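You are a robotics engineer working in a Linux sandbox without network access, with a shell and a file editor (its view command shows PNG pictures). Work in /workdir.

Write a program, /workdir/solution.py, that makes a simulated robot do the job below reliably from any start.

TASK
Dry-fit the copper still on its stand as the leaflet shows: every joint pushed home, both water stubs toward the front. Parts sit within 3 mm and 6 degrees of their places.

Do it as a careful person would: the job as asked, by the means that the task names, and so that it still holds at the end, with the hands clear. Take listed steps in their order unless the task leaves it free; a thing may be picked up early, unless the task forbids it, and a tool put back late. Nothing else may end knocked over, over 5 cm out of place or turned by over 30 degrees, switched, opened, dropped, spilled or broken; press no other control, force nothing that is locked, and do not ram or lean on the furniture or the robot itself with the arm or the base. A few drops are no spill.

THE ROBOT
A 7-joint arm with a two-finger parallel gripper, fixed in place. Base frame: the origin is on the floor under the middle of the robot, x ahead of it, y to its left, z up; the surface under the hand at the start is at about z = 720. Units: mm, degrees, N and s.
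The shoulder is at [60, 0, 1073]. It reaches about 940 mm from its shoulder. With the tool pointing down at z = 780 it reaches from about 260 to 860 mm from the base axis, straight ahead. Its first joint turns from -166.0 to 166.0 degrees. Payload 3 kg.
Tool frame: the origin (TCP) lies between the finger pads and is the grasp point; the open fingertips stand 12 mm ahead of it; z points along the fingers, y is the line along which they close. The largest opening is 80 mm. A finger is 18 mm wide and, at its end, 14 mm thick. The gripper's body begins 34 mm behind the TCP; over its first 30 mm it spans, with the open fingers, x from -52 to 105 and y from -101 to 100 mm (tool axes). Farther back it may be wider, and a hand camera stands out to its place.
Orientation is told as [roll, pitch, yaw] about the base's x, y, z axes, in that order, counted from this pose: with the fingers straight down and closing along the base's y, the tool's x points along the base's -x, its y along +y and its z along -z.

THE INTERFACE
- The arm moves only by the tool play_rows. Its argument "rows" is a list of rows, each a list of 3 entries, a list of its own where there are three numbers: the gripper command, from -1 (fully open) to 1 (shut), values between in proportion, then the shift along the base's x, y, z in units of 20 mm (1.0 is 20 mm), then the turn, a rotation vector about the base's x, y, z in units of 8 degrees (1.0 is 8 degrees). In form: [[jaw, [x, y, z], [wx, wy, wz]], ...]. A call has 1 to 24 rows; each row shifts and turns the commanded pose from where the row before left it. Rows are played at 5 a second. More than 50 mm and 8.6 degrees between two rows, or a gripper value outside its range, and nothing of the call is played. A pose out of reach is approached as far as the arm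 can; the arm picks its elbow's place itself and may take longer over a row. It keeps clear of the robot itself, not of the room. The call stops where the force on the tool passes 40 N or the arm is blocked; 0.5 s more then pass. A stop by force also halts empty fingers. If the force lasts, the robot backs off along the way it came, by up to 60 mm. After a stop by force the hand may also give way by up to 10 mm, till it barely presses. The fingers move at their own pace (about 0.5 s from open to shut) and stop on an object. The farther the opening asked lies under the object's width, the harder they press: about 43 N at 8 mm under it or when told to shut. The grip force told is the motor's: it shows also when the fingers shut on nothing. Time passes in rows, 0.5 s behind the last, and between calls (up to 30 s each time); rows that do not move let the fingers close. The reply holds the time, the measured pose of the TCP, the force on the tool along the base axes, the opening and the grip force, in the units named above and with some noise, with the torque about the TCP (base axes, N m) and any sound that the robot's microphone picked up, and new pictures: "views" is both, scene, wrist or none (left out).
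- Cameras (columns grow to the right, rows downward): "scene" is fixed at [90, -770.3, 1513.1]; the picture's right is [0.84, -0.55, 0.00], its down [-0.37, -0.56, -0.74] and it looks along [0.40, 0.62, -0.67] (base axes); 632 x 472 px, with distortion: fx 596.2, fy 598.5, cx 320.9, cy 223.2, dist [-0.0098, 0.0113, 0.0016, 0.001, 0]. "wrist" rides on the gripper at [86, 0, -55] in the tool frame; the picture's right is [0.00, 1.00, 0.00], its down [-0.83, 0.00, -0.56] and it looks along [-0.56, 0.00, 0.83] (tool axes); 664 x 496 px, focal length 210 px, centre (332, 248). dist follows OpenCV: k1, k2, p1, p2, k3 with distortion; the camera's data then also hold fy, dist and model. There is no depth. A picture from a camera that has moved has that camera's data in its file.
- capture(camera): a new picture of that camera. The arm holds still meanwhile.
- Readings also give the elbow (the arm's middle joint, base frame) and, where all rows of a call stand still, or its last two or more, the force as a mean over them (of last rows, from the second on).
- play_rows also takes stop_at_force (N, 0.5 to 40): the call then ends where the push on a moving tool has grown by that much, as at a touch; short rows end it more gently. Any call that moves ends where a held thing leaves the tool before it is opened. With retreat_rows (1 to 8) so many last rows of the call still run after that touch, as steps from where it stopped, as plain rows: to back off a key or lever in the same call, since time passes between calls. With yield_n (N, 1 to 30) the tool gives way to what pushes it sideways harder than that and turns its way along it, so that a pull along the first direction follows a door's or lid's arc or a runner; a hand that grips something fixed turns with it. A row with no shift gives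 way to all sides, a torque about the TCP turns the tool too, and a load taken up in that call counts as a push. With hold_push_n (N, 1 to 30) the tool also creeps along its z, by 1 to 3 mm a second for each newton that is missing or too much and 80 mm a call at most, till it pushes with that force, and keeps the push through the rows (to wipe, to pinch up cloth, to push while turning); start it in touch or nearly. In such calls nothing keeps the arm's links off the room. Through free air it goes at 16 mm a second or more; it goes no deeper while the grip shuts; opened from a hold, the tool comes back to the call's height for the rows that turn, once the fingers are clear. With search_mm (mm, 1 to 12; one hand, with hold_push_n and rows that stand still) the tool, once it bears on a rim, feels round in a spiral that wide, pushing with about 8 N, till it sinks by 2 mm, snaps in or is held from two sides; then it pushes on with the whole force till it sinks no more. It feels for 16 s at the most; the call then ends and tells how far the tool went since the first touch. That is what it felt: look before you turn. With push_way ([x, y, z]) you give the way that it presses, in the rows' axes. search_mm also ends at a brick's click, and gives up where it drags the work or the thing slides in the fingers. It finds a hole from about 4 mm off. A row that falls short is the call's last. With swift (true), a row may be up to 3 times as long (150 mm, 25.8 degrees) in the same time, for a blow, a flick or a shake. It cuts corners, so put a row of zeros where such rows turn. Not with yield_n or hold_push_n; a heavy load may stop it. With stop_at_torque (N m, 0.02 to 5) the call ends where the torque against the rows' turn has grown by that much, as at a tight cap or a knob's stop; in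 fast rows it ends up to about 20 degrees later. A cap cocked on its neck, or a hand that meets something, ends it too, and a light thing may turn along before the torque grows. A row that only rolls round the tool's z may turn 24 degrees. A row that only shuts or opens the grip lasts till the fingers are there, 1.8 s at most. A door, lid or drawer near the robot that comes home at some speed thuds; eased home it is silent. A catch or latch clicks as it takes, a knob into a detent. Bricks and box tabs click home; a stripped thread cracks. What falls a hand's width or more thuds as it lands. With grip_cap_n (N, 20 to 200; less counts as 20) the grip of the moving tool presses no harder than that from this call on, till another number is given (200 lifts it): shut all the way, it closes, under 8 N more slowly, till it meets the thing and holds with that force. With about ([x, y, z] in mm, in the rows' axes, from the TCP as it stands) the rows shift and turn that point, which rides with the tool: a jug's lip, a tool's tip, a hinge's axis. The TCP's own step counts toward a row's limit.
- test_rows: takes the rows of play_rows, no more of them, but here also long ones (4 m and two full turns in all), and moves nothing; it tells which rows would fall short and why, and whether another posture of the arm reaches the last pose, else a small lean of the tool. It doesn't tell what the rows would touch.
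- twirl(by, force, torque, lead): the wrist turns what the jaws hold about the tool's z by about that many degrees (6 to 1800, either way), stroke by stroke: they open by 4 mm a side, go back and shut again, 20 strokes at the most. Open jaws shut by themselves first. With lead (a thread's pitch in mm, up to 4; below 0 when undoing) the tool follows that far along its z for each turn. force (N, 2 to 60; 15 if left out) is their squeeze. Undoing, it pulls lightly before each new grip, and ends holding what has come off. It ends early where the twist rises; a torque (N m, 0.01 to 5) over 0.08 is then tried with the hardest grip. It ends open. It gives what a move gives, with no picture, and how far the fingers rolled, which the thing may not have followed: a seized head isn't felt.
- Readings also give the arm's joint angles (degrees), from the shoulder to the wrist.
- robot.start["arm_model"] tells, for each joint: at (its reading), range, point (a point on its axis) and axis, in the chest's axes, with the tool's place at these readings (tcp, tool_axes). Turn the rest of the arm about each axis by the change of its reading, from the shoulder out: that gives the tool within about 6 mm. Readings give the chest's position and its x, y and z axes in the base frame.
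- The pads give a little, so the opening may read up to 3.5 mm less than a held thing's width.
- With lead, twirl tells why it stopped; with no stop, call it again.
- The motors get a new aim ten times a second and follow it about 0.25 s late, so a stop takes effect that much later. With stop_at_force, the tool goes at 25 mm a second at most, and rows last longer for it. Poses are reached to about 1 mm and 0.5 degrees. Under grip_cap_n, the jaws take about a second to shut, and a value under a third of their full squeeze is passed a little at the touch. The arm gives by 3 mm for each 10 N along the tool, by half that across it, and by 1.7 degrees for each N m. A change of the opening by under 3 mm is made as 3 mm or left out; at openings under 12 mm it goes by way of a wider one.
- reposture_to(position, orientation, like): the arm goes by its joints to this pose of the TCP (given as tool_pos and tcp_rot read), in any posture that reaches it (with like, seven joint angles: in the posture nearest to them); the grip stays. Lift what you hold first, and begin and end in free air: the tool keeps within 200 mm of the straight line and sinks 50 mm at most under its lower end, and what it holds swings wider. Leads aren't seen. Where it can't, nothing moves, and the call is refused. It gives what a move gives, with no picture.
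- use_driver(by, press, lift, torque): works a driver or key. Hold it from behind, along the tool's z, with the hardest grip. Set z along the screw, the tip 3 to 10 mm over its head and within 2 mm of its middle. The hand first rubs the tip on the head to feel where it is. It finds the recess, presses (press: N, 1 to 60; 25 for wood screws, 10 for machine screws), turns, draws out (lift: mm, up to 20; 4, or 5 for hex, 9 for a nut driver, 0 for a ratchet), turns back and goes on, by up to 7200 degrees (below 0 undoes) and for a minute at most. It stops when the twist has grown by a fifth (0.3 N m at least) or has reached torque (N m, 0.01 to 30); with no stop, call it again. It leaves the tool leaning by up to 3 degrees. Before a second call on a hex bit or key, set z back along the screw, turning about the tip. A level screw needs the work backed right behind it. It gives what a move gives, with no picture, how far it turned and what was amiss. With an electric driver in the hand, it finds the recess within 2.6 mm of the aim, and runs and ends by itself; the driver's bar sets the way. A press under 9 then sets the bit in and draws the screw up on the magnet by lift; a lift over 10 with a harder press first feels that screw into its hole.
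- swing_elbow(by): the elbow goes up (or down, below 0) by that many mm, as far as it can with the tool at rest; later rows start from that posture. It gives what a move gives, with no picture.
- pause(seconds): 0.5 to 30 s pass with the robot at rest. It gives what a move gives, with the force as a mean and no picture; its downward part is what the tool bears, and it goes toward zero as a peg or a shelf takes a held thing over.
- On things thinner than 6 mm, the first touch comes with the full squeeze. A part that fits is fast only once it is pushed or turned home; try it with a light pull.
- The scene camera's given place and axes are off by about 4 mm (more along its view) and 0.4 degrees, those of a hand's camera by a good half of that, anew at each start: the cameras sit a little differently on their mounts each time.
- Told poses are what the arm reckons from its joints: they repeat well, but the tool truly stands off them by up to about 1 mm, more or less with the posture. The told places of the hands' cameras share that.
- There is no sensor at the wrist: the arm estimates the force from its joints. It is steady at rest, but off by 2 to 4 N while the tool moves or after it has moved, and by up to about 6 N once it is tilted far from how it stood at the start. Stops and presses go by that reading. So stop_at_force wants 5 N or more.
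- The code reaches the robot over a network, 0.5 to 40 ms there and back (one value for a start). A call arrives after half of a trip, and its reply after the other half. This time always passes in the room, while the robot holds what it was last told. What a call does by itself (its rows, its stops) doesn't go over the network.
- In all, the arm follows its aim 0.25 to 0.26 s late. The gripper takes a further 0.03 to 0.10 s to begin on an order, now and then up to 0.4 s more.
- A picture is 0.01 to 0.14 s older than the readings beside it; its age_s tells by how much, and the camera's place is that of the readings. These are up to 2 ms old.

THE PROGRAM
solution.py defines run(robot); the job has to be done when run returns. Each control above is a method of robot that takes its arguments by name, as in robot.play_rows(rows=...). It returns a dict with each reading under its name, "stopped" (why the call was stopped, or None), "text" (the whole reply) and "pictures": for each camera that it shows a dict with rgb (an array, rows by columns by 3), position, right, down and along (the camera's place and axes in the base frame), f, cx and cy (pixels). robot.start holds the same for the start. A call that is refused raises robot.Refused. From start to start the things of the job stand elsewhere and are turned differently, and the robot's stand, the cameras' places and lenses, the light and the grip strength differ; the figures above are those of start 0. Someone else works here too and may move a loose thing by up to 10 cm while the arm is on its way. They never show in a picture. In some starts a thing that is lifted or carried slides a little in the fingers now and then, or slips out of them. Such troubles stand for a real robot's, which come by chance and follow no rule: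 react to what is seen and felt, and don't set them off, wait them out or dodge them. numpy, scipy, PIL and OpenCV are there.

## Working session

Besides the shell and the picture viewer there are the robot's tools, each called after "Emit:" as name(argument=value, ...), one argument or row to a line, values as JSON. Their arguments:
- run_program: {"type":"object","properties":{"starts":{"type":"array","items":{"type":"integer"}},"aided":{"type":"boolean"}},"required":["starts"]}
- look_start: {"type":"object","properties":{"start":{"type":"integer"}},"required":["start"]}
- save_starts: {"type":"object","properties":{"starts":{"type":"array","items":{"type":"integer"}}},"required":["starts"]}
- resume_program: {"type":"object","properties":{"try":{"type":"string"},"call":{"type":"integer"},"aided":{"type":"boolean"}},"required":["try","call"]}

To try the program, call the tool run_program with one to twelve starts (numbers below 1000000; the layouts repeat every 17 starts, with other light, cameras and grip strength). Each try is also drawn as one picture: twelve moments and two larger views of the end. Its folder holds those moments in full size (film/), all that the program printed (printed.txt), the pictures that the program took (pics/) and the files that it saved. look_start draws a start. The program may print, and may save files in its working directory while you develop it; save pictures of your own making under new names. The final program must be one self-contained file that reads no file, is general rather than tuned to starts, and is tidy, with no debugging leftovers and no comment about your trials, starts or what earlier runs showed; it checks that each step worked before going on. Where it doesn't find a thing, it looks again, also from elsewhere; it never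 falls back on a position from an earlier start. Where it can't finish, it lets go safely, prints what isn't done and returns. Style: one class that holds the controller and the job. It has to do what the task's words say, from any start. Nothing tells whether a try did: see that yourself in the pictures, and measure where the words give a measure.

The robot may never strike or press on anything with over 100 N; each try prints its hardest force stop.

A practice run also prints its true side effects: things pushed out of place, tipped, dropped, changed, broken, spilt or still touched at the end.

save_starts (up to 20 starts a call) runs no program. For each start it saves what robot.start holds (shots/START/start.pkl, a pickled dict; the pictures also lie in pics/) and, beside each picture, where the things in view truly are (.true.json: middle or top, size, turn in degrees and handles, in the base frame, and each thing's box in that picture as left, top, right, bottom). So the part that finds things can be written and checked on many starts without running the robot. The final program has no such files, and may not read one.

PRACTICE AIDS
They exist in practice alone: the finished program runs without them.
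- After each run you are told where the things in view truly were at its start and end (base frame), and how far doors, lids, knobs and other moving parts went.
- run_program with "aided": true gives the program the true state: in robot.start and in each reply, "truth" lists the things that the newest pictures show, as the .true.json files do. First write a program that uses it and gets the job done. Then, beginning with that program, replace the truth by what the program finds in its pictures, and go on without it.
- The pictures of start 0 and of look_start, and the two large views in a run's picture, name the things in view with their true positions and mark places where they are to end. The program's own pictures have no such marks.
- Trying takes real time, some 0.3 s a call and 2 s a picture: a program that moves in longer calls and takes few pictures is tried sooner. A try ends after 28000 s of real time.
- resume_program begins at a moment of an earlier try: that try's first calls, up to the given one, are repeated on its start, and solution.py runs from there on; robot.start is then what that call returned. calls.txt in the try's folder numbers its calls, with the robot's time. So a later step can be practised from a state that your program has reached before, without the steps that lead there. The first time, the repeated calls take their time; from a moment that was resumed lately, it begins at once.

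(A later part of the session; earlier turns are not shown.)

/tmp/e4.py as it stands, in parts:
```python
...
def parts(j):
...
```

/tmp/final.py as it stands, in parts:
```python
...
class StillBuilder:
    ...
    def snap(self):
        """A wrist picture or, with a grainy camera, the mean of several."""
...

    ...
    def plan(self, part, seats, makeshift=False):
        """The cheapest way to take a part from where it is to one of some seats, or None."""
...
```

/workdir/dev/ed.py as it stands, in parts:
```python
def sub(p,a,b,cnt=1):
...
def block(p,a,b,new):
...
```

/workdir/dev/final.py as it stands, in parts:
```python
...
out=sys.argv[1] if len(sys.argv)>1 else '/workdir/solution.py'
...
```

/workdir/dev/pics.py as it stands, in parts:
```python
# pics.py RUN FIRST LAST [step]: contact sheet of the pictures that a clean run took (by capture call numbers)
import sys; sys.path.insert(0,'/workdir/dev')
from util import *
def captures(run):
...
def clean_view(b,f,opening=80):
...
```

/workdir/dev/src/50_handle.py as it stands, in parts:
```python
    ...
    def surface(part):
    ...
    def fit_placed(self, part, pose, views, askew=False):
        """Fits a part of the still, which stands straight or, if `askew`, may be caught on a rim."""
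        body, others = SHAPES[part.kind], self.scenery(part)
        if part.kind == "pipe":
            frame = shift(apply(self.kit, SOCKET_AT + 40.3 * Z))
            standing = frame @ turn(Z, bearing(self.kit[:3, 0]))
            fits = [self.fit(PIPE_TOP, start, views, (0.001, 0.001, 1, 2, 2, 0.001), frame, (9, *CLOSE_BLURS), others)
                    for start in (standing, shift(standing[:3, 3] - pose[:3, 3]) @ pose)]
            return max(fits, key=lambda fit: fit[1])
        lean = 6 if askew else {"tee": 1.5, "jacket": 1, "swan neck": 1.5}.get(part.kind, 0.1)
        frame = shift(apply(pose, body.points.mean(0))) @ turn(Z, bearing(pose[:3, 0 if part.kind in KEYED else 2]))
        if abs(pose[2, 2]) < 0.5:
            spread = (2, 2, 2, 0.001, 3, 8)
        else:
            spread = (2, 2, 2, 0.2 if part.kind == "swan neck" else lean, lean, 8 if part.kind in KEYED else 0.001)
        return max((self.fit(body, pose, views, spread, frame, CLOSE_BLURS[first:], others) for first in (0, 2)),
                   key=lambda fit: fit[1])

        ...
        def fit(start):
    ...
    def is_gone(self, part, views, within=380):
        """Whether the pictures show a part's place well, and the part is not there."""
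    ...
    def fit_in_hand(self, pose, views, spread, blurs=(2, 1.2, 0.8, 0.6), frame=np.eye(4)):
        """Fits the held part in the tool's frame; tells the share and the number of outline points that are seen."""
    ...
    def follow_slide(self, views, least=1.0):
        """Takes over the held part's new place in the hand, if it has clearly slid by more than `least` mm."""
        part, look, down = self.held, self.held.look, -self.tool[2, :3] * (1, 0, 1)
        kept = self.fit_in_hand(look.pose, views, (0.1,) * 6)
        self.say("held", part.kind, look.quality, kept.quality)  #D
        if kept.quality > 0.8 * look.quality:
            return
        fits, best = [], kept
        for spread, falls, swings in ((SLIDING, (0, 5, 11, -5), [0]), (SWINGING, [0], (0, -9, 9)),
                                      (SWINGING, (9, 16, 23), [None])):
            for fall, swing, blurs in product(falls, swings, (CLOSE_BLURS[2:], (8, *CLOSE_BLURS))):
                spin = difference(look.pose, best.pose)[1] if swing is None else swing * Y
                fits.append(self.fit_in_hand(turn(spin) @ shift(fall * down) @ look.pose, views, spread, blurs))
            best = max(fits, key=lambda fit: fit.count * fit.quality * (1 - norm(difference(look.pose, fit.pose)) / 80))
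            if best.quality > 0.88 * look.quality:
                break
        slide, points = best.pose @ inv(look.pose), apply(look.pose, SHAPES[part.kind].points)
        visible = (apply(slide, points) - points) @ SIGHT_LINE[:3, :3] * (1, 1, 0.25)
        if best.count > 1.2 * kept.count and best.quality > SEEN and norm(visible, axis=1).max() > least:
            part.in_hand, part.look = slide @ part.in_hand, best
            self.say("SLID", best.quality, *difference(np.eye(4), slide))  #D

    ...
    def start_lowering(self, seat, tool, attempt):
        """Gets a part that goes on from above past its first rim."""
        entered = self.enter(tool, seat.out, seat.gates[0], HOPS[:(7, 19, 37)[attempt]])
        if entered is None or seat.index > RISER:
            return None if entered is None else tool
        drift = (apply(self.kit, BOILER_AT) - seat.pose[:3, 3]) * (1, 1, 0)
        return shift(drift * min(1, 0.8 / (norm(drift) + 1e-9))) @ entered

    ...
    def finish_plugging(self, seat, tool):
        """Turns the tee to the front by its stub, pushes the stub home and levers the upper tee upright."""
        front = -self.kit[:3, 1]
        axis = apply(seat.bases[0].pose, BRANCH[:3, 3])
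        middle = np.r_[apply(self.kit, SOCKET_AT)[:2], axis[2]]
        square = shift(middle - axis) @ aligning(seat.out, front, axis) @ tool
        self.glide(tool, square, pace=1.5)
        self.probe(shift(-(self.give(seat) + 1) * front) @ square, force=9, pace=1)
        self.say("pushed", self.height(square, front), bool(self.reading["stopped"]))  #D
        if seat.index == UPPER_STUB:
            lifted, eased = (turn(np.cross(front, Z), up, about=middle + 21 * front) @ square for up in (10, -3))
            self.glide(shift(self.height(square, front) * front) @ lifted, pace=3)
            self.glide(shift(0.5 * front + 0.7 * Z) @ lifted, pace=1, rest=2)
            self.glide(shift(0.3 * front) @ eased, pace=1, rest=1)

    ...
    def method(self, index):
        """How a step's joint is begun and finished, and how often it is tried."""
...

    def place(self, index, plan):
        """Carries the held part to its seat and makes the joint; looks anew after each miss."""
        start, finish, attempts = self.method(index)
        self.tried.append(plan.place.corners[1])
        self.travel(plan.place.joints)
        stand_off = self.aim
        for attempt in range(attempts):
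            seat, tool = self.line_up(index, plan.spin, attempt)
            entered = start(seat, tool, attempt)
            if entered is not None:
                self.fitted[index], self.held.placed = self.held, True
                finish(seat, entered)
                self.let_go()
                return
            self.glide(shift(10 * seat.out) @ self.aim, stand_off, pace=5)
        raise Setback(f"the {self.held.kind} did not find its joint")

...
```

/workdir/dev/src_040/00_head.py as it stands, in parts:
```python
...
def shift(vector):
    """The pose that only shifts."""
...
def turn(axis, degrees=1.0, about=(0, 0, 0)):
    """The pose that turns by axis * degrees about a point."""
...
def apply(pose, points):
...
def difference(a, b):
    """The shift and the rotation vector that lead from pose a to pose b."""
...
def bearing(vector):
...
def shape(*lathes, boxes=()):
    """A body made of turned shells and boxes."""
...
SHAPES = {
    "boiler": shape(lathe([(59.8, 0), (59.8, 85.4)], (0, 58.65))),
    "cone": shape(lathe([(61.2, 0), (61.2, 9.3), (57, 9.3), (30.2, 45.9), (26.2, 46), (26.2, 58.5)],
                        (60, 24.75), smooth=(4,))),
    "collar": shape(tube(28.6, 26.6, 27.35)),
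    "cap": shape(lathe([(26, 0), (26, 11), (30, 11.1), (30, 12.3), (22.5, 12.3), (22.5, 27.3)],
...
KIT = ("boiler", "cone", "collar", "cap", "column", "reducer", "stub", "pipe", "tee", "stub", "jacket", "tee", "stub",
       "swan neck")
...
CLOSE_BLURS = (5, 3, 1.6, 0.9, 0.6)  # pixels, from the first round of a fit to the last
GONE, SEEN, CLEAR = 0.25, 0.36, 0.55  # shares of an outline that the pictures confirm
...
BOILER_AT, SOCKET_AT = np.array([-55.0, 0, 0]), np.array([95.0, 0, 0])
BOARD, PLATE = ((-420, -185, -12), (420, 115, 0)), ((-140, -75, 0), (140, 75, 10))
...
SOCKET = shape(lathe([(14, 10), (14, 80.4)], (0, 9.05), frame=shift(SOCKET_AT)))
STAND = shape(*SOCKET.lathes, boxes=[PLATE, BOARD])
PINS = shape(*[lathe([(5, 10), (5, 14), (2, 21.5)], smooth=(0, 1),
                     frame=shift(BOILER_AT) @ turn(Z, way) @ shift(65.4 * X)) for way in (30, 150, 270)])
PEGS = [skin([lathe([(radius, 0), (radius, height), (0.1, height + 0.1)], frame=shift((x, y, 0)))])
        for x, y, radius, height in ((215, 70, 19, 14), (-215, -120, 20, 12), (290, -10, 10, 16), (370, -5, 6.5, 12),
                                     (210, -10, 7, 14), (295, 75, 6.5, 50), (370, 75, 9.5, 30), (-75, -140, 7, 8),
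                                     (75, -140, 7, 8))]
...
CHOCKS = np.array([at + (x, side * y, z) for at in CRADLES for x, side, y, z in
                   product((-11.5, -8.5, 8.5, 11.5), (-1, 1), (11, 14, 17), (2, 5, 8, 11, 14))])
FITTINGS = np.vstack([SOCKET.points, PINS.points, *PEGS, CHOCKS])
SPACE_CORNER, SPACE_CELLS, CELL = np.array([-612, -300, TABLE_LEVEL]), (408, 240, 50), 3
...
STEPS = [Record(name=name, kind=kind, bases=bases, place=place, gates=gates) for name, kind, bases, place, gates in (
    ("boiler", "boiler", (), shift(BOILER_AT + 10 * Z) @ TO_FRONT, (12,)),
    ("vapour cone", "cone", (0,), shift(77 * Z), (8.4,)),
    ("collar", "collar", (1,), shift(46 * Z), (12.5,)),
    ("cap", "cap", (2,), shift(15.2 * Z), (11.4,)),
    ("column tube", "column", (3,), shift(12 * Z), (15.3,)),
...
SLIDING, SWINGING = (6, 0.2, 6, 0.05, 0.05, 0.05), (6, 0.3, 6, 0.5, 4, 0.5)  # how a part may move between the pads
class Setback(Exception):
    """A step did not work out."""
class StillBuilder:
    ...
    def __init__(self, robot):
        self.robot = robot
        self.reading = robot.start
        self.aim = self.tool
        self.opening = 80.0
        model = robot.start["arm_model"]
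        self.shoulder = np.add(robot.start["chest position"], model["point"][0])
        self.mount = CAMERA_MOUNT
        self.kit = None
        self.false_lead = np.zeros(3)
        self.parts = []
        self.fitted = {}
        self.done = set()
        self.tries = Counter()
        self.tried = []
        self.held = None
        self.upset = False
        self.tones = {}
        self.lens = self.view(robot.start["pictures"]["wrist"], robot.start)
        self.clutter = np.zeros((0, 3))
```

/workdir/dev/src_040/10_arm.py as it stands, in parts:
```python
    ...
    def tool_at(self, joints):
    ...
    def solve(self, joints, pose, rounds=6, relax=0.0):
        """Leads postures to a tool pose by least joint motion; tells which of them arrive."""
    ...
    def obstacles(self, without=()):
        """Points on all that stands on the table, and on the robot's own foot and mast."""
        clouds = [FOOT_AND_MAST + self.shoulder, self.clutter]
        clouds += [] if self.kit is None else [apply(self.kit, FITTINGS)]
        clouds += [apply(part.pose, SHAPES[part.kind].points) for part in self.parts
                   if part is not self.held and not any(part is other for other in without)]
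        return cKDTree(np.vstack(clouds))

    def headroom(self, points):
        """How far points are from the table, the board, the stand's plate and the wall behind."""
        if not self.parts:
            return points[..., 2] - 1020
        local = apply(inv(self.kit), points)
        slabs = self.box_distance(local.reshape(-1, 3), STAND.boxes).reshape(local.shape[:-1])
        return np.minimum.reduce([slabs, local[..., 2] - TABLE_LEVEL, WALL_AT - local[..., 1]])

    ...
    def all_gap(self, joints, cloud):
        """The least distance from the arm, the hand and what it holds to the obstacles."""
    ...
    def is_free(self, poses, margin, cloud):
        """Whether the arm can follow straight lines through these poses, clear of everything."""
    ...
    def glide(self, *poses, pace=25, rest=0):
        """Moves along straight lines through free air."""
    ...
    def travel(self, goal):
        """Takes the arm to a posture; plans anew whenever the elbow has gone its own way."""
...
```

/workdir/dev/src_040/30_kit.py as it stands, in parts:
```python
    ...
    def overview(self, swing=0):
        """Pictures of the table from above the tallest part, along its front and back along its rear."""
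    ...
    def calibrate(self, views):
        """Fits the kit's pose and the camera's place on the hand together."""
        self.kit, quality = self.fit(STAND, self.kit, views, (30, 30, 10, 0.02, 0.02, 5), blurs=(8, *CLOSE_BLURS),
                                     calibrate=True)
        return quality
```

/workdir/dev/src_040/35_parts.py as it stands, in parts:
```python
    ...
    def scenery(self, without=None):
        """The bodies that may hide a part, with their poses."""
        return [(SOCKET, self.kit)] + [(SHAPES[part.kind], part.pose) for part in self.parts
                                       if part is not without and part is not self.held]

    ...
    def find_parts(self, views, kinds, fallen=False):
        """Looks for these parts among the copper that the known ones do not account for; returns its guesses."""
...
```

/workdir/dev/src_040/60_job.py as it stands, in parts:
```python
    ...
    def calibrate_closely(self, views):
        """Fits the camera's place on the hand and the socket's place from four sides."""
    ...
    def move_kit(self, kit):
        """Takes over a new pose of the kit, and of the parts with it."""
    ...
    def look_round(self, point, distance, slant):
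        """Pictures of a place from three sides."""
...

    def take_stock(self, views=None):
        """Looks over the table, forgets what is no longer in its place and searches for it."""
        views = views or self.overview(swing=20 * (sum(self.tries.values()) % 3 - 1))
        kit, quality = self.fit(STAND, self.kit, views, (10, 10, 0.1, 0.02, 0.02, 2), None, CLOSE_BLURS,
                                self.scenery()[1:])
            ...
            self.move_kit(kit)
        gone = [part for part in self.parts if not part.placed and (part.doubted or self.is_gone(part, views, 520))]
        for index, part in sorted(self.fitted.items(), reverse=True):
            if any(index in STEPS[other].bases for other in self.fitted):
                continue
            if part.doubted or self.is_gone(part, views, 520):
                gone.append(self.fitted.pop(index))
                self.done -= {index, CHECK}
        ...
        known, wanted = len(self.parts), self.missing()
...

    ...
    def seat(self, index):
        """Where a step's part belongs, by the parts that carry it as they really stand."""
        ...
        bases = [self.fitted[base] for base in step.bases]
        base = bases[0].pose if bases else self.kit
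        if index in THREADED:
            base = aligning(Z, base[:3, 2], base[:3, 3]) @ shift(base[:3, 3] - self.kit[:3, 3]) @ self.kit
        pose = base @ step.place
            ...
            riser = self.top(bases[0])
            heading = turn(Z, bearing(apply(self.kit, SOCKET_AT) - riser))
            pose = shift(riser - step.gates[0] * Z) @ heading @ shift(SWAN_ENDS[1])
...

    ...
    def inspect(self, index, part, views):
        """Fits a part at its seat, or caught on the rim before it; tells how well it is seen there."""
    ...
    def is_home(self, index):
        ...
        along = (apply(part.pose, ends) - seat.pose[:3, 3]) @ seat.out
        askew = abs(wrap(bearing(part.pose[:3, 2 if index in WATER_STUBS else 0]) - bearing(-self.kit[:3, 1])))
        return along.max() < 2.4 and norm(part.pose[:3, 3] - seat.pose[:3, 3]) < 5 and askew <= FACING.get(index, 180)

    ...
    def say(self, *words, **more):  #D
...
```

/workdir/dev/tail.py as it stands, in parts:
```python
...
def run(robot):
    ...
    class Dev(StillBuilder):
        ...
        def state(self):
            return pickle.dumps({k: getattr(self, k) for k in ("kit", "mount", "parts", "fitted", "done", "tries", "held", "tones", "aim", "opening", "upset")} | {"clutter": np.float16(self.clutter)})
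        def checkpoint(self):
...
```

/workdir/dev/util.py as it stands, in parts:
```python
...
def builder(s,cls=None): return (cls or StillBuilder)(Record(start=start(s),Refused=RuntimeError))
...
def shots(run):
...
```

View /tmp/a.png

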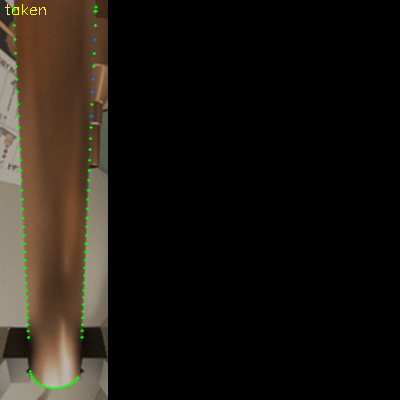

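```bash
cd /workdir; cat > /tmp/ed4.py <<'EOF'
import sys; sys.path.insert(0,'/workdir/dev')
from ed import *
sub('50_handle.py','kept.quality > 0.8 * look.quality','kept.quality > 0.86 * look.quality')
block('50_handle.py','''        fits, best = [], kept''','''        slide, points = best.pose''','''
        def search(spread, falls, spins):
            fits.extend(self.fit_in_hand(turn(spin) @ shift(fall * down) @ look.pose, views, spread, blurs)
                        for fall, spin, blurs in product(falls, spins, (CLOSE_BLURS[2:], (8, *CLOSE_BLURS))))
            return max(fits, key=lambda fit: fit.count * fit.quality * (1 - norm(difference(look.pose, fit.pose)) / 80))

        fits = []
        best = search(SLIDING, (0, 5, 11, -5), [0 * Y])
        if best.quality < 0.88 * look.quality:
            best = search(SWINGING, [0], (0 * Y, -9 * Y, 9 * Y))
        if best.quality < 0.88 * look.quality:
            best = search(SWINGING, (9, 16, 23), [difference(look.pose, best.pose)[1]])
''')
sub('50_handle.py','''    def place(self, index, plan):
        """Carries the held part to its seat and makes the joint; looks anew after each miss."""
        start, finish, attempts = self.method(index)
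        self.tried.append(plan.place.corners[1])
        self.travel(plan.place.joints)
        stand_off = self.aim
''','''    def carry(self, plan):
        """Takes the held part to just before its seat, with a halt above it to see whether the part has slid."""
        goal, in_hand, cloud = plan.place.joints, self.held.in_hand, self.obstacles()
        (above,), (ok,) = self.solve(goal, shift(25 * plan.seat.out[2] * Z) @ self.tool_at(goal))
        self.travel(above if ok and self.all_gap(above, cloud) >= min(12, self.all_gap(goal, cloud)) else goal)
        self.follow_slide([self.snap()], least=4)
        stand_off = self.tool_at(goal) @ in_hand @ inv(self.held.in_hand)
        if not self.is_free([stand_off], 2, cloud):
            raise Setback(f"the {self.held.kind} has to be gripped anew")
        self.glide(stand_off, pace=15)

    def place(self, index, plan):
        """Carries the held part to its seat and makes the joint; looks anew after each miss."""
        start, finish, attempts = self.method(index)
        self.tried.append(plan.place.corners[1])
        self.carry(plan)
        stand_off = self.aim
''')
# the stand as a body of its own
sub('00_head.py','STAND = shape(*SOCKET.lathes, boxes=[PLATE, BOARD])','STAND, STAND_AND_BOARD = (shape(*SOCKET.lathes, boxes=boxes) for boxes in ([PLATE], [PLATE, BOARD]))')
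sub('00_head.py','FITTINGS = np.vstack([SOCKET.points, PINS.points, *PEGS, CHOCKS])','ON_STAND, ON_BOARD = np.vstack([SOCKET.points, PINS.points]), np.vstack([*PEGS, CHOCKS])')
sub('00_head.py','''        self.kit = None
''','''        self.kit = None
        self.stand_on_board = np.eye(4)
''')
sub('10_arm.py','[apply(self.kit, FITTINGS)]','[apply(self.stand, ON_STAND), apply(self.kit, ON_BOARD)]')
sub('10_arm.py','STAND.boxes','STAND_AND_BOARD.boxes')
sub('35_parts.py','STAND.boxes','STAND_AND_BOARD.boxes')
sub('35_parts.py','[(SOCKET, self.kit)] + [(SHAPES[part.kind], part.pose) for part in self.parts\n','[(SOCKET, self.stand)] + [(SHAPES[part.kind], part.pose) for part in self.parts\n  ')
sub('30_kit.py','''        self.kit, quality = self.fit(STAND, self.kit, views, (30, 30, 10, 0.02, 0.02, 5), blurs=(8, *CLOSE_BLURS),
                                     calibrate=True)
        return quality
''','''        self.kit, quality = self.fit(STAND_AND_BOARD, self.kit, views, (30, 30, 10, 0.02, 0.02, 5),
                                     blurs=(8, *CLOSE_BLURS), calibrate=True)
        return quality

    @property
    def stand(self):
        """The kit's frame as the stand gives it, which is loose on the board."""
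        return self.kit @ self.stand_on_board
''')
sub('50_handle.py','''shift(apply(self.kit, SOCKET_AT + 40.3 * Z))
            standing = frame @ turn(Z, bearing(self.kit[:3, 0]))''','''shift(apply(self.stand, SOCKET_AT + 40.3 * Z))
            standing = frame @ turn(Z, bearing(self.stand[:3, 0]))''')
sub('50_handle.py','apply(self.kit, BOILER_AT)','apply(self.stand, BOILER_AT)')
sub('50_handle.py','front = -self.kit[:3, 1]','front = -self.stand[:3, 1]')
sub('50_handle.py','apply(self.kit, SOCKET_AT)[:2]','apply(self.stand, SOCKET_AT)[:2]')
sub('60_job.py','if bases else self.kit','if bases else self.stand')
sub('60_job.py','shift(base[:3, 3] - self.kit[:3, 3]) @ self.kit','shift(base[:3, 3] - self.stand[:3, 3]) @ self.stand')
sub('60_job.py','bearing(apply(self.kit, SOCKET_AT) - riser)','bearing(apply(self.stand, SOCKET_AT) - riser)')
sub('60_job.py','bearing(-self.kit[:3, 1])','bearing(-self.stand[:3, 1])')
block('60_job.py','    def take_stock(','        gone = [part','''    def follow_stand(self, views):
        """Takes over the new place of the whole kit, or of the stand with its load, if it has been pushed aside."""
        others, seats = self.scenery()[1:], [BOILER_AT, SOCKET_AT]
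        kit, quality = self.fit(STAND_AND_BOARD, self.kit, views, (10, 10, 0.1, 0.02, 0.02, 2), None, CLOSE_BLURS,
                                others)
        self.say("kit again", quality, *difference(self.kit, kit))  #D
        if quality > SEEN and norm(kit[:2, 3] - self.kit[:2, 3]) > 3:
            self.move_kit(kit)
        stand, quality = self.fit(STAND, self.stand, views, (10, 10, 0.01, 0.02, 0.02, 4), None, CLOSE_BLURS, others)
        self.say("stand again", quality, *difference(self.stand, stand))  #D
        if quality > SEEN and norm(apply(stand, seats) - apply(self.stand, seats), axis=1).max() > 2:
            for part in self.fitted.values():
                part.pose = stand @ inv(self.stand) @ part.pose
            self.stand_on_board = inv(self.kit) @ stand
            self.say("STAND MOVED")  #D

    def is_lost(self, index, part, views):
        """Whether a fitted part has left its seat; what the overview seems to show is checked from close by."""
        return part.doubted or self.is_gone(part, views, 520) and self.inspect(
            index, part, self.look_round(self.surface(part).mean(0), 170, 55)) < SEEN

    def take_stock(self, views=None):
        """Looks over the table, forgets what is no longer in its place and searches for it."""
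        views = views or self.overview(swing=20 * (sum(self.tries.values()) % 3 - 1))
        self.follow_stand(views)
''')
sub('60_job.py','''            if any(index in STEPS[other].bases for other in self.fitted):
                continue
            if part.doubted or self.is_gone(part, views, 520):
''','''            if not any(index in STEPS[other].bases for other in self.fitted) and self.is_lost(index, part, views):
''')
EOF
python3 /tmp/ed4.py; sed -i 's/"opening", "upset")}/"opening", "upset", "stand_on_board")}/' dev/tail.py; python3 dev/mk.py; python3 dev/final.py /tmp/f.py
cat > /tmp/p3.py <<'EOF'
import sys; sys.path.insert(0,'/workdir/dev')
from pics import *
run=sys.argv[1]
C=captures(run); D=dict(C)
b=builder(5); b.say=lambda *a,**k: print('   say',*a)
b.kit=shift((491.3,427.8,732))@turn(Z,-45)
V=[clean_view(b,f) for c,f in C[:13]]
print(b.calibrate(V[:9])); b.find_parts(V[:9],KIT)
it=iter(V[9:]); b.look_from=lambda p: next(it); b.calibrate_closely(V[:9]); print(apply(b.kit,[BOILER_AT,SOCKET_AT]))
b.follow_stand(V[:9])
b.parts=[]
for i in range(10):
    p=Record(kind=STEPS[i].kind,pose=b.seat(i).pose,placed=True); b.parts.append(p); b.fitted[i]=p
import copy
for lo,hi in ((716,740),(890,914)):
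    W=[clean_view(b,f,44) for c,f in C if lo<=c<=hi]; print(len(W))
    b.follow_stand(W); print(apply(b.stand,[BOILER_AT,SOCKET_AT]),bearing(b.stand[:3,0]))
EOF
python3 /tmp/p3.py 040_start226
cat > dev/ev_stand.py <<'EOF'
# stand-only fits on the overviews of dev runs (should show no move)
import sys; sys.path.insert(0,'/workdir/dev')
from util import *
import re
for run in sys.argv[1:]:
    log=open(glob.glob(f'/workdir/runs/{run}*')[0]+'/log.txt').read()
    vs=[int(v) for v in re.findall(r' v(\d+)\] kit again',log)]
    if not vs: continue
    b,at,S=shots(run)
    for v in vs:
        if v<14: continue
        V=[at(i) for i in range(v-9,v)]
        st,q=b.fit(STAND,b.stand,V,(10,10,.01,.02,.02,4),None,CLOSE_BLURS,b.scenery()[1:])
        print(run,v,len(b.fitted),round(q,2),*(apply(inv(b.stand)@st,[BOILER_AT,SOCKET_AT])-[BOILER_AT,SOCKET_AT])[:,:2])
EOF
python3 dev/ev_stand.py $(ls runs | grep -E "^02[78]") | head -60
```

```text
undefined self. set()
undefined set()
unused {'__init__', 'run'} set()
/tmp/f.py 2133 lines; longest 120
0.6586587220983299
   say calibrated 0.6541286291623355 [-0.65  0.22  1.13] [ 0. -0. -0.] [ 0.36  0.22 -0.16] [ 0.08  0.21 -0.25] [559.12 360.82 732.12]
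[[452.78 466.62 732.15]
 [559.12 360.82 732.12]]
   say kit again 0.6971797352531025 [-0.11  0.02 -0.1 ] [ 0.01  0.02 -0.02]
   say stand again 0.6680303369184806 [-0.2  -0.11 -0.  ] [0.   0.01 0.07]
9
   say kit again 0.3883473025456091 [ 1.01  3.95 -0.05] [-0.01  0.    0.59]
   say stand again 0.6102312034635654 [0.48 2.81 0.  ] [0.01 0.   2.83]
   say STAND MOVED
[[452.03 470.98 732.1 ]
 [564.48 371.72 732.08]] -41.434405556726716
9
   say kit again 0.3996265876811322 [ 2.18  4.23 -0.13] [-0.03 -0.01  0.97]
   say stand again 0.5784810681420665 [-1.48 -3.57  0.  ] [ 0.   -0.   -1.27]
   say STAND MOVED
[[452.87 471.87 731.94]
 [564.81 372.02 731.99]] -41.732002640876914
027_start165 56 2 0.75 [-0.14 -1.08] [-0.14  0.02]
027_start168 146 13 0.68 [ 0.16 -0.15] [0.16 0.12]
027_start169 70 5 0.83 [-0.19 -0.07] [-0.19 -0.07]
027_start169 85 5 0.84 [-0.11 -0.03] [-0.11 -0.03]
027_start171 128 6 0.56 [-0.06 -1.38] [-0.06 -0.01]
027_start171 177 11 0.49 [-0.25 -0.02] [-0.25  0.49]
027_start172 138 13 0.77 [-0.13 -0.02] [-0.13 -0.02]
028_start171 72 4 0.58 [-0.4  -0.31] [-0.4   0.21]
028_start171 138 11 0.55 [-0.48 -0.44] [-0.48  0.14]
028_start171 159 11 0.56 [-0.13 -1.38] [-0.14 -0.56]
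028_start171 185 13 0.57 [-0.27 -1.54] [-0.28  0.15]
028_start176 101 9 0.62 [-0.28  0.08] [-0.28  0.22]
028_start181 55 3 0.75 [-0.11 -0.56] [-0.11  0.16]
028_start185 55 1 0.8 [-0.04 -0.93] [-0.04 -0.01]
```

```bash
cd /workdir; grep -h "kit again" runs/02*/log.txt | awk '{print $8,$9,$10,$11}' | tr -d '[]' | awk '{d=sqrt($1*$1+$2*$2); if(d>m)m=d; n++} END{print n,m}'; cat > /tmp/ed5.py <<'EOF'
import sys; sys.path.insert(0,'/workdir/dev')
from ed import *
block('60_job.py','    def follow_stand(','    def is_lost(','''    def follow_stand(self, views):
        """Takes over the new place of the stand, and of what it carries, if it has been pushed aside."""
        stand, quality = self.fit(STAND, self.stand, views, (10, 10, 0.01, 0.02, 0.02, 4), None, (8, *CLOSE_BLURS),
                                  self.scenery()[1:])
        self.say("stand again", quality, *difference(self.stand, stand))  #D
        before, after = (apply(pose, [BOILER_AT, SOCKET_AT]) for pose in (self.stand, stand))
        if quality > SEEN and (norm(after - before, axis=1) > (3, 1.5)).any():
            for part in self.fitted.values():
                part.pose = stand @ inv(self.stand) @ part.pose
            self.stand_on_board = inv(self.kit) @ stand
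            self.say("STAND MOVED")  #D

''')
block('60_job.py','''        self.move_kit(kit)

    def move_kit''','''        for part in self.parts:
            part.pose = kit @''','')
EOF
python3 /tmp/ed5.py; python3 dev/mk.py; python3 dev/final.py /tmp/f.py; sed -n 24,42p dev/src/60_job.py; python3 /tmp/p3.py 040_start226; sed -i 's/None,CLOSE_BLURS/None,(8,*CLOSE_BLURS)/; s/kit again/(?:kit|stand) again/' dev/ev_stand.py
export OMP_NUM_THREADS=1 OPENBLAS_NUM_THREADS=1
python3 dev/ev_stand.py $(ls runs | grep -E "^02[5678]") > /tmp/st.txt &
python3 dev/ev_slide2.py 028_start176 028_start177 028_start178 028_start179 028_start180 028_start181 > /tmp/new.txt 2>&1; wait; cut -c1-260 /tmp/new.txt; cat /tmp/st.txt | tr -d '[]' | awk '{a=sqrt($5*$5+$6*$6); c=sqrt($7*$7+$8*$8); if(a>1.5||c>0.7||$4<.45) print; n++} END{print n}'
```

```text
163 0.707743
undefined self. set()
undefined set()
unused {'__init__', 'run'} set()
/tmp/f.py 2126 lines; longest 120

    def calibrate_closely(self, views):
        """Fits the camera's place on the hand and the socket's place from four sides."""
        top, back = apply(self.kit, SOCKET_AT + 75 * Z), bearing(self.kit[:3, 1])
        close = [self.look_from(self.viewpoints(top, 130, back + way, slant, (off, 30)))
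                 for way, slant, off in ((80, 35, 35), (0, 60, 25), (0, 10, 45), (-80, 35, 35))]
        kit, quality = self.fit(SOCKET, self.kit, views + close, (5, 5, 5, 0.02, 0.02, 0.02),
                                self.kit @ shift(SOCKET_AT), (8, *CLOSE_BLURS), self.scenery()[1:], calibrate=True)
        self.say("calibrated", quality, *difference(self.kit, kit), *difference(CAMERA_MOUNT, self.mount), apply(kit, SOCKET_AT))  #D
        if quality < SEEN:
            raise Setback("the stand's socket was not found")
        self.clutter = apply(kit @ inv(self.kit), self.clutter)
        for part in self.parts:
            part.pose = kit @ inv(self.kit) @ part.pose
        self.kit = kit

    def missing(self):
        return list((Counter(KIT) - Counter(part.kind for part in self.parts)).elements())

0.6586587220983299
   say calibrated 0.6541286291623355 [-0.65  0.22  1.13] [ 0. -0. -0.] [ 0.36  0.22 -0.16] [ 0.08  0.21 -0.25] [559.12 360.82 732.12]
[[452.78 466.62 732.15]
 [559.12 360.82 732.12]]
   say stand again 0.6680462974079703 [-0.2  -0.11 -0.  ] [0.   0.01 0.07]
9
   say stand again 0.6100823462675816 [1.47 6.76 0.  ] [0.01 0.   3.43]
   say STAND MOVED
[[452.   470.97 732.15]
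 [564.48 371.73 732.11]] -41.42299176497921
9
   say stand again 0.5807171769555138 [ 0.59  0.69 -0.  ] [ 0.   -0.   -0.28]
[[452.   470.97 732.15]
 [564.48 371.73 732.11]] -41.42299176497921
028_start179 90 stub FALSE [('held', 'stub', np.float64(0.6820986702210105), np.float64(0.47016987644218566)), ('SLID', np.float64(0.622844752475245), array([ 3.23,  0.02, -1.69]), array([-0.  ,  0.75,  0.02]))]
028_start180 53 cap FALSE [('held', 'cap', np.float64(0.743015046845926), np.float64(0.4987846954792667)), ('SLID', np.float64(0.6552953081596474), array([-0.34,  0.06,  2.02]), array([-0.01,  0.01,  0.  ]))]
boiler 0: 0.8/0.9 z0.7 q1.01| g2: 0.8/0.9 z0.8 q0.81| g4: 0.8/0.9 z0.8 q0.65| g8: 0.8/0.9 z0.8 q0.66| r3: 0.8/2.7 z1.2 q0.76| t5: 1.0/1.3 z0.8 q0.38| g16: 0.8/0.9 z0.8 q0.70| c: 1.0/1.3 z0.8 q0.45|
cone 0: 0.2/0.5 z0.8 q0.89| g2: 0.7/1.0 z2.2 q0.94| g4: 0.2/0.4 z0.9 q0.48| g8: 0.2/0.4 z0.9 q0.39| r3: 0.2/2.8 z1.2 q0.92| t5: 0.2/0.5 z0.9 q0.51| g16: 0.2/0.4 z0.9 q0.33| c: 0.2/0.5 z0.9 q0.23|
collar 0: 0.2/0.3 z0.4 q0.78| g2: 0.3/0.7 z1.0 q0.96| g4: 0.3/0.6 z0.4 q0.38| g8: 0.3/0.6 z0.4 q0.31| r3: 0.4/2.7 z1.3 q0.59| t5: 0.3/0.4 z0.4 q0.63| g16: 0.3/0.6 z0.4 q0.29| c: 0.3/0.4 z0.4 q0.19|
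cap 0: 0.1/0.4 z1.9 q0.67| g2: 0.5/0.8 z1.9 q0.93| g4: 0.4/0.5 z1.9 q0.26| g8: 0.4/0.5 z1.9 q0.26| r3: 0.4/0.5 z1.9 q0.60| t5: 0.4/0.7 z1.9 q0.55| g16: 0.4/0.5 z1.9 q0.23| c: 0.4/4.0 z13.3 q0.21|
column 0: 0.1/0.2 z0.2 q0.96| g2: 0.8/0.9 z2.1 q1.08| g4: 0.1/0.8 z0.9 q0.59| g8: 0.1/0.7 z0.9 q0.48| r3: 0.4/2.8 z2.0 q0.84| t5: 0.2/0.5 z0.8 q0.60| g16: 0.1/0.8 z0.9 q0.59| c: 0.2/0.5 z0.8 q0.25|
reducer 0: 0.1/0.3 z0.3 q1.01| g2: 0.2/0.2 z0.3 q0.80| g4: 0.2/0.3 z0.3 q0.46| g8: 0.2/0.3 z0.3 q0.39| r3: 1.3/2.7 z2.0 q0.74| t5: 0.2/0.3 z0.4 q0.63| g16: 0.2/0.3 z0.3 q0.30| c: 0.2/0.3 z0.5 q0.20|
stub 0: 0.2/1.6 z3.2 q0.69| g2: 0.9/1.6 z3.2 q0.56| g4: 0.9/1.7 z3.3 q0.42| g8: 0.9/1.7 z3.3 q0.45| r3: 0.9/1.7 z3.3 q0.89| t5: 1.0/3.0 z3.3 q0.82| g16: 1.1/5.9 z12.6 q0.22| c: 0.9/9.1 z11.2 q0.40|
pipe 0: 0.1/0.2 z0.3 q0.76| g2: 0.4/0.6 z0.5 q0.78| g4: 0.4/0.6 z0.5 q0.75| g8: 0.4/0.6 z0.5 q0.72| r3: 0.4/0.6 z0.5 q0.75| t5: 0.6/4.5 z0.7 q0.64| g16: 0.3/0.5 z16.0 q0.91| c: 2.0/6.6 z0.6 q0.42|
jacket 0: 0.1/0.3 z0.1 q1.04| g2: 0.2/0.6 z1.3 q0.90| g4: 0.2/0.5 z0.5 q0.80| g8: 0.2/0.5 z0.5 q0.78| r3: 0.3/1.8 z2.5 q0.78| t5: 0.3/0.9 z1.0 q0.52| g16: 0.2/0.5 z0.5 q0.80| c: 0.3/0.9 z1.0 q0.36|
tee 0: 0.3/0.7 z0.3 q0.81| g2: 0.6/1.3 z2.0 q1.00| g4: 0.3/1.3 z4.0 q0.81| g8: 0.3/1.3 z0.7 q0.75| r3: 0.3/1.3 z3.0 q0.88| t5: 4.4/8.1 z24.9 q0.87| g16: 0.3/1.4 z0.7 q0.59| c: 5.1/10.0 z2.4 q0.52|
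swan neck 0: 0.2/0.3 z0.2 q0.98| g2: 0.3/0.3 z1.9 q1.04| g4: 0.2/0.3 z1.1 q0.71| g8: 0.2/0.3 z1.1 q0.53| r3: 0.3/3.1 z0.6 q0.96| t5: 0.4/3.0 z11.9 q0.61| g16: 0.3/1.5 z1.2 q0.37| c: 1.1/5.1 z3.1 q0.48|
028_start171 185 13 0.57 -0.26 -1.54 -0.27  0.15
53
```

```bash
cd /workdir; sed -i 's/if not self.is_free(\[stand_off\], 2, cloud):/if not self.is_free([stand_off], 0, cloud):/' dev/src/50_handle.py; python3 dev/mk.py; python3 dev/final.py; rm -rf dev/src_041; cp -r dev/src dev/src_041; cp solution.py dev/final_041.py; diff dev/final_040.py solution.py | grep '^>' | cut -c1-130
```

```text
undefined self. set()
undefined set()
unused {'run', '__init__'} set()
/workdir/solution.py 2126 lines; longest 120
> STAND, STAND_AND_BOARD = (shape(*SOCKET.lathes, boxes=boxes) for boxes in ([PLATE], [PLATE, BOARD]))
> ON_STAND, ON_BOARD = np.vstack([SOCKET.points, PINS.points]), np.vstack([*PEGS, CHOCKS])
>         self.stand_on_board = np.eye(4)
>         clouds += [] if self.kit is None else [apply(self.stand, ON_STAND), apply(self.kit, ON_BOARD)]
>         slabs = self.box_distance(local.reshape(-1, 3), STAND_AND_BOARD.boxes).reshape(local.shape[:-1])
>         self.kit, quality = self.fit(STAND_AND_BOARD, self.kit, views, (30, 30, 10, 0.02, 0.02, 5),
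>                                      blurs=(8, *CLOSE_BLURS), calibrate=True)
>     @property
>     def stand(self):
>         """The kit's frame as the stand gives it, which is loose on the board."""
>         return self.kit @ self.stand_on_board
> 
>         for low, high in STAND_AND_BOARD.boxes[::-1]:
>         return [(SOCKET, self.stand)] + [(SHAPES[part.kind], part.pose) for part in self.parts
>                                          if part is not without and part is not self.held]
>             frame = shift(apply(self.stand, SOCKET_AT + 40.3 * Z))
>             standing = frame @ turn(Z, bearing(self.stand[:3, 0]))
>         if kept.quality > 0.86 * look.quality:
> 
>         def search(spread, falls, spins):
>             fits.extend(self.fit_in_hand(turn(spin) @ shift(fall * down) @ look.pose, views, spread, blurs)
>                         for fall, spin, blurs in product(falls, spins, (CLOSE_BLURS[2:], (8, *CLOSE_BLURS))))
>             return max(fits, key=lambda fit: fit.count * fit.quality * (1 - norm(difference(look.pose, fit.pose)) / 80))
> 
>         best = search(SLIDING, (0, 5, 11, -5), [0 * Y])
>         if best.quality < 0.88 * look.quality:
>             best = search(SWINGING, [0], (0 * Y, -9 * Y, 9 * Y))
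>         if best.quality < 0.88 * look.quality:
>             best = search(SWINGING, (9, 16, 23), [difference(look.pose, best.pose)[1]])
>         drift = (apply(self.stand, BOILER_AT) - seat.pose[:3, 3]) * (1, 1, 0)
>         front = -self.stand[:3, 1]
>         middle = np.r_[apply(self.stand, SOCKET_AT)[:2], axis[2]]
>     def carry(self, plan):
>         """Takes the held part to just before its seat, with a halt above it to see whether the part has slid."""
>         goal, in_hand, cloud = plan.place.joints, self.held.in_hand, self.obstacles()
>         (above,), (ok,) = self.solve(goal, shift(25 * plan.seat.out[2] * Z) @ self.tool_at(goal))
>         self.travel(above if ok and self.all_gap(above, cloud) >= min(12, self.all_gap(goal, cloud)) else goal)
>         self.follow_slide([self.snap()], least=4)
>         stand_off = self.tool_at(goal) @ in_hand @ inv(self.held.in_hand)
>         if not self.is_free([stand_off], 0, cloud):
>             raise Setback(f"the {self.held.kind} has to be gripped anew")
>         self.glide(stand_off, pace=15)
> 
>         self.carry(plan)
>     def follow_stand(self, views):
>         """Takes over the new place of the stand, and of what it carries, if it has been pushed aside."""
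>         stand, quality = self.fit(STAND, self.stand, views, (10, 10, 0.01, 0.02, 0.02, 4), None, (8, *CLOSE_BLURS),
>                                   self.scenery()[1:])
>         before, after = (apply(pose, [BOILER_AT, SOCKET_AT]) for pose in (self.stand, stand))
>         if quality > SEEN and (norm(after - before, axis=1) > (3, 1.5)).any():
>             for part in self.fitted.values():
>                 part.pose = stand @ inv(self.stand) @ part.pose
>             self.stand_on_board = inv(self.kit) @ stand
> 
>     def is_lost(self, index, part, views):
>         """Whether a fitted part has left its seat; what the overview seems to show is checked from close by."""
>         return part.doubted or self.is_gone(part, views, 520) and self.inspect(
>             index, part, self.look_round(self.surface(part).mean(0), 170, 55)) < SEEN
> 
>         self.follow_stand(views)
>             if not any(index in STEPS[other].bases for other in self.fitted) and self.is_lost(index, part, views):
>         base = bases[0].pose if bases else self.stand
>             base = aligning(Z, base[:3, 2], base[:3, 3]) @ shift(base[:3, 3] - self.stand[:3, 3]) @ self.stand
>             heading = turn(Z, bearing(apply(self.stand, SOCKET_AT) - riser))
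>         askew = abs(wrap(bearing(part.pose[:3, 2 if index in WATER_STUBS else 0]) - bearing(-self.stand[:3, 1])))
```

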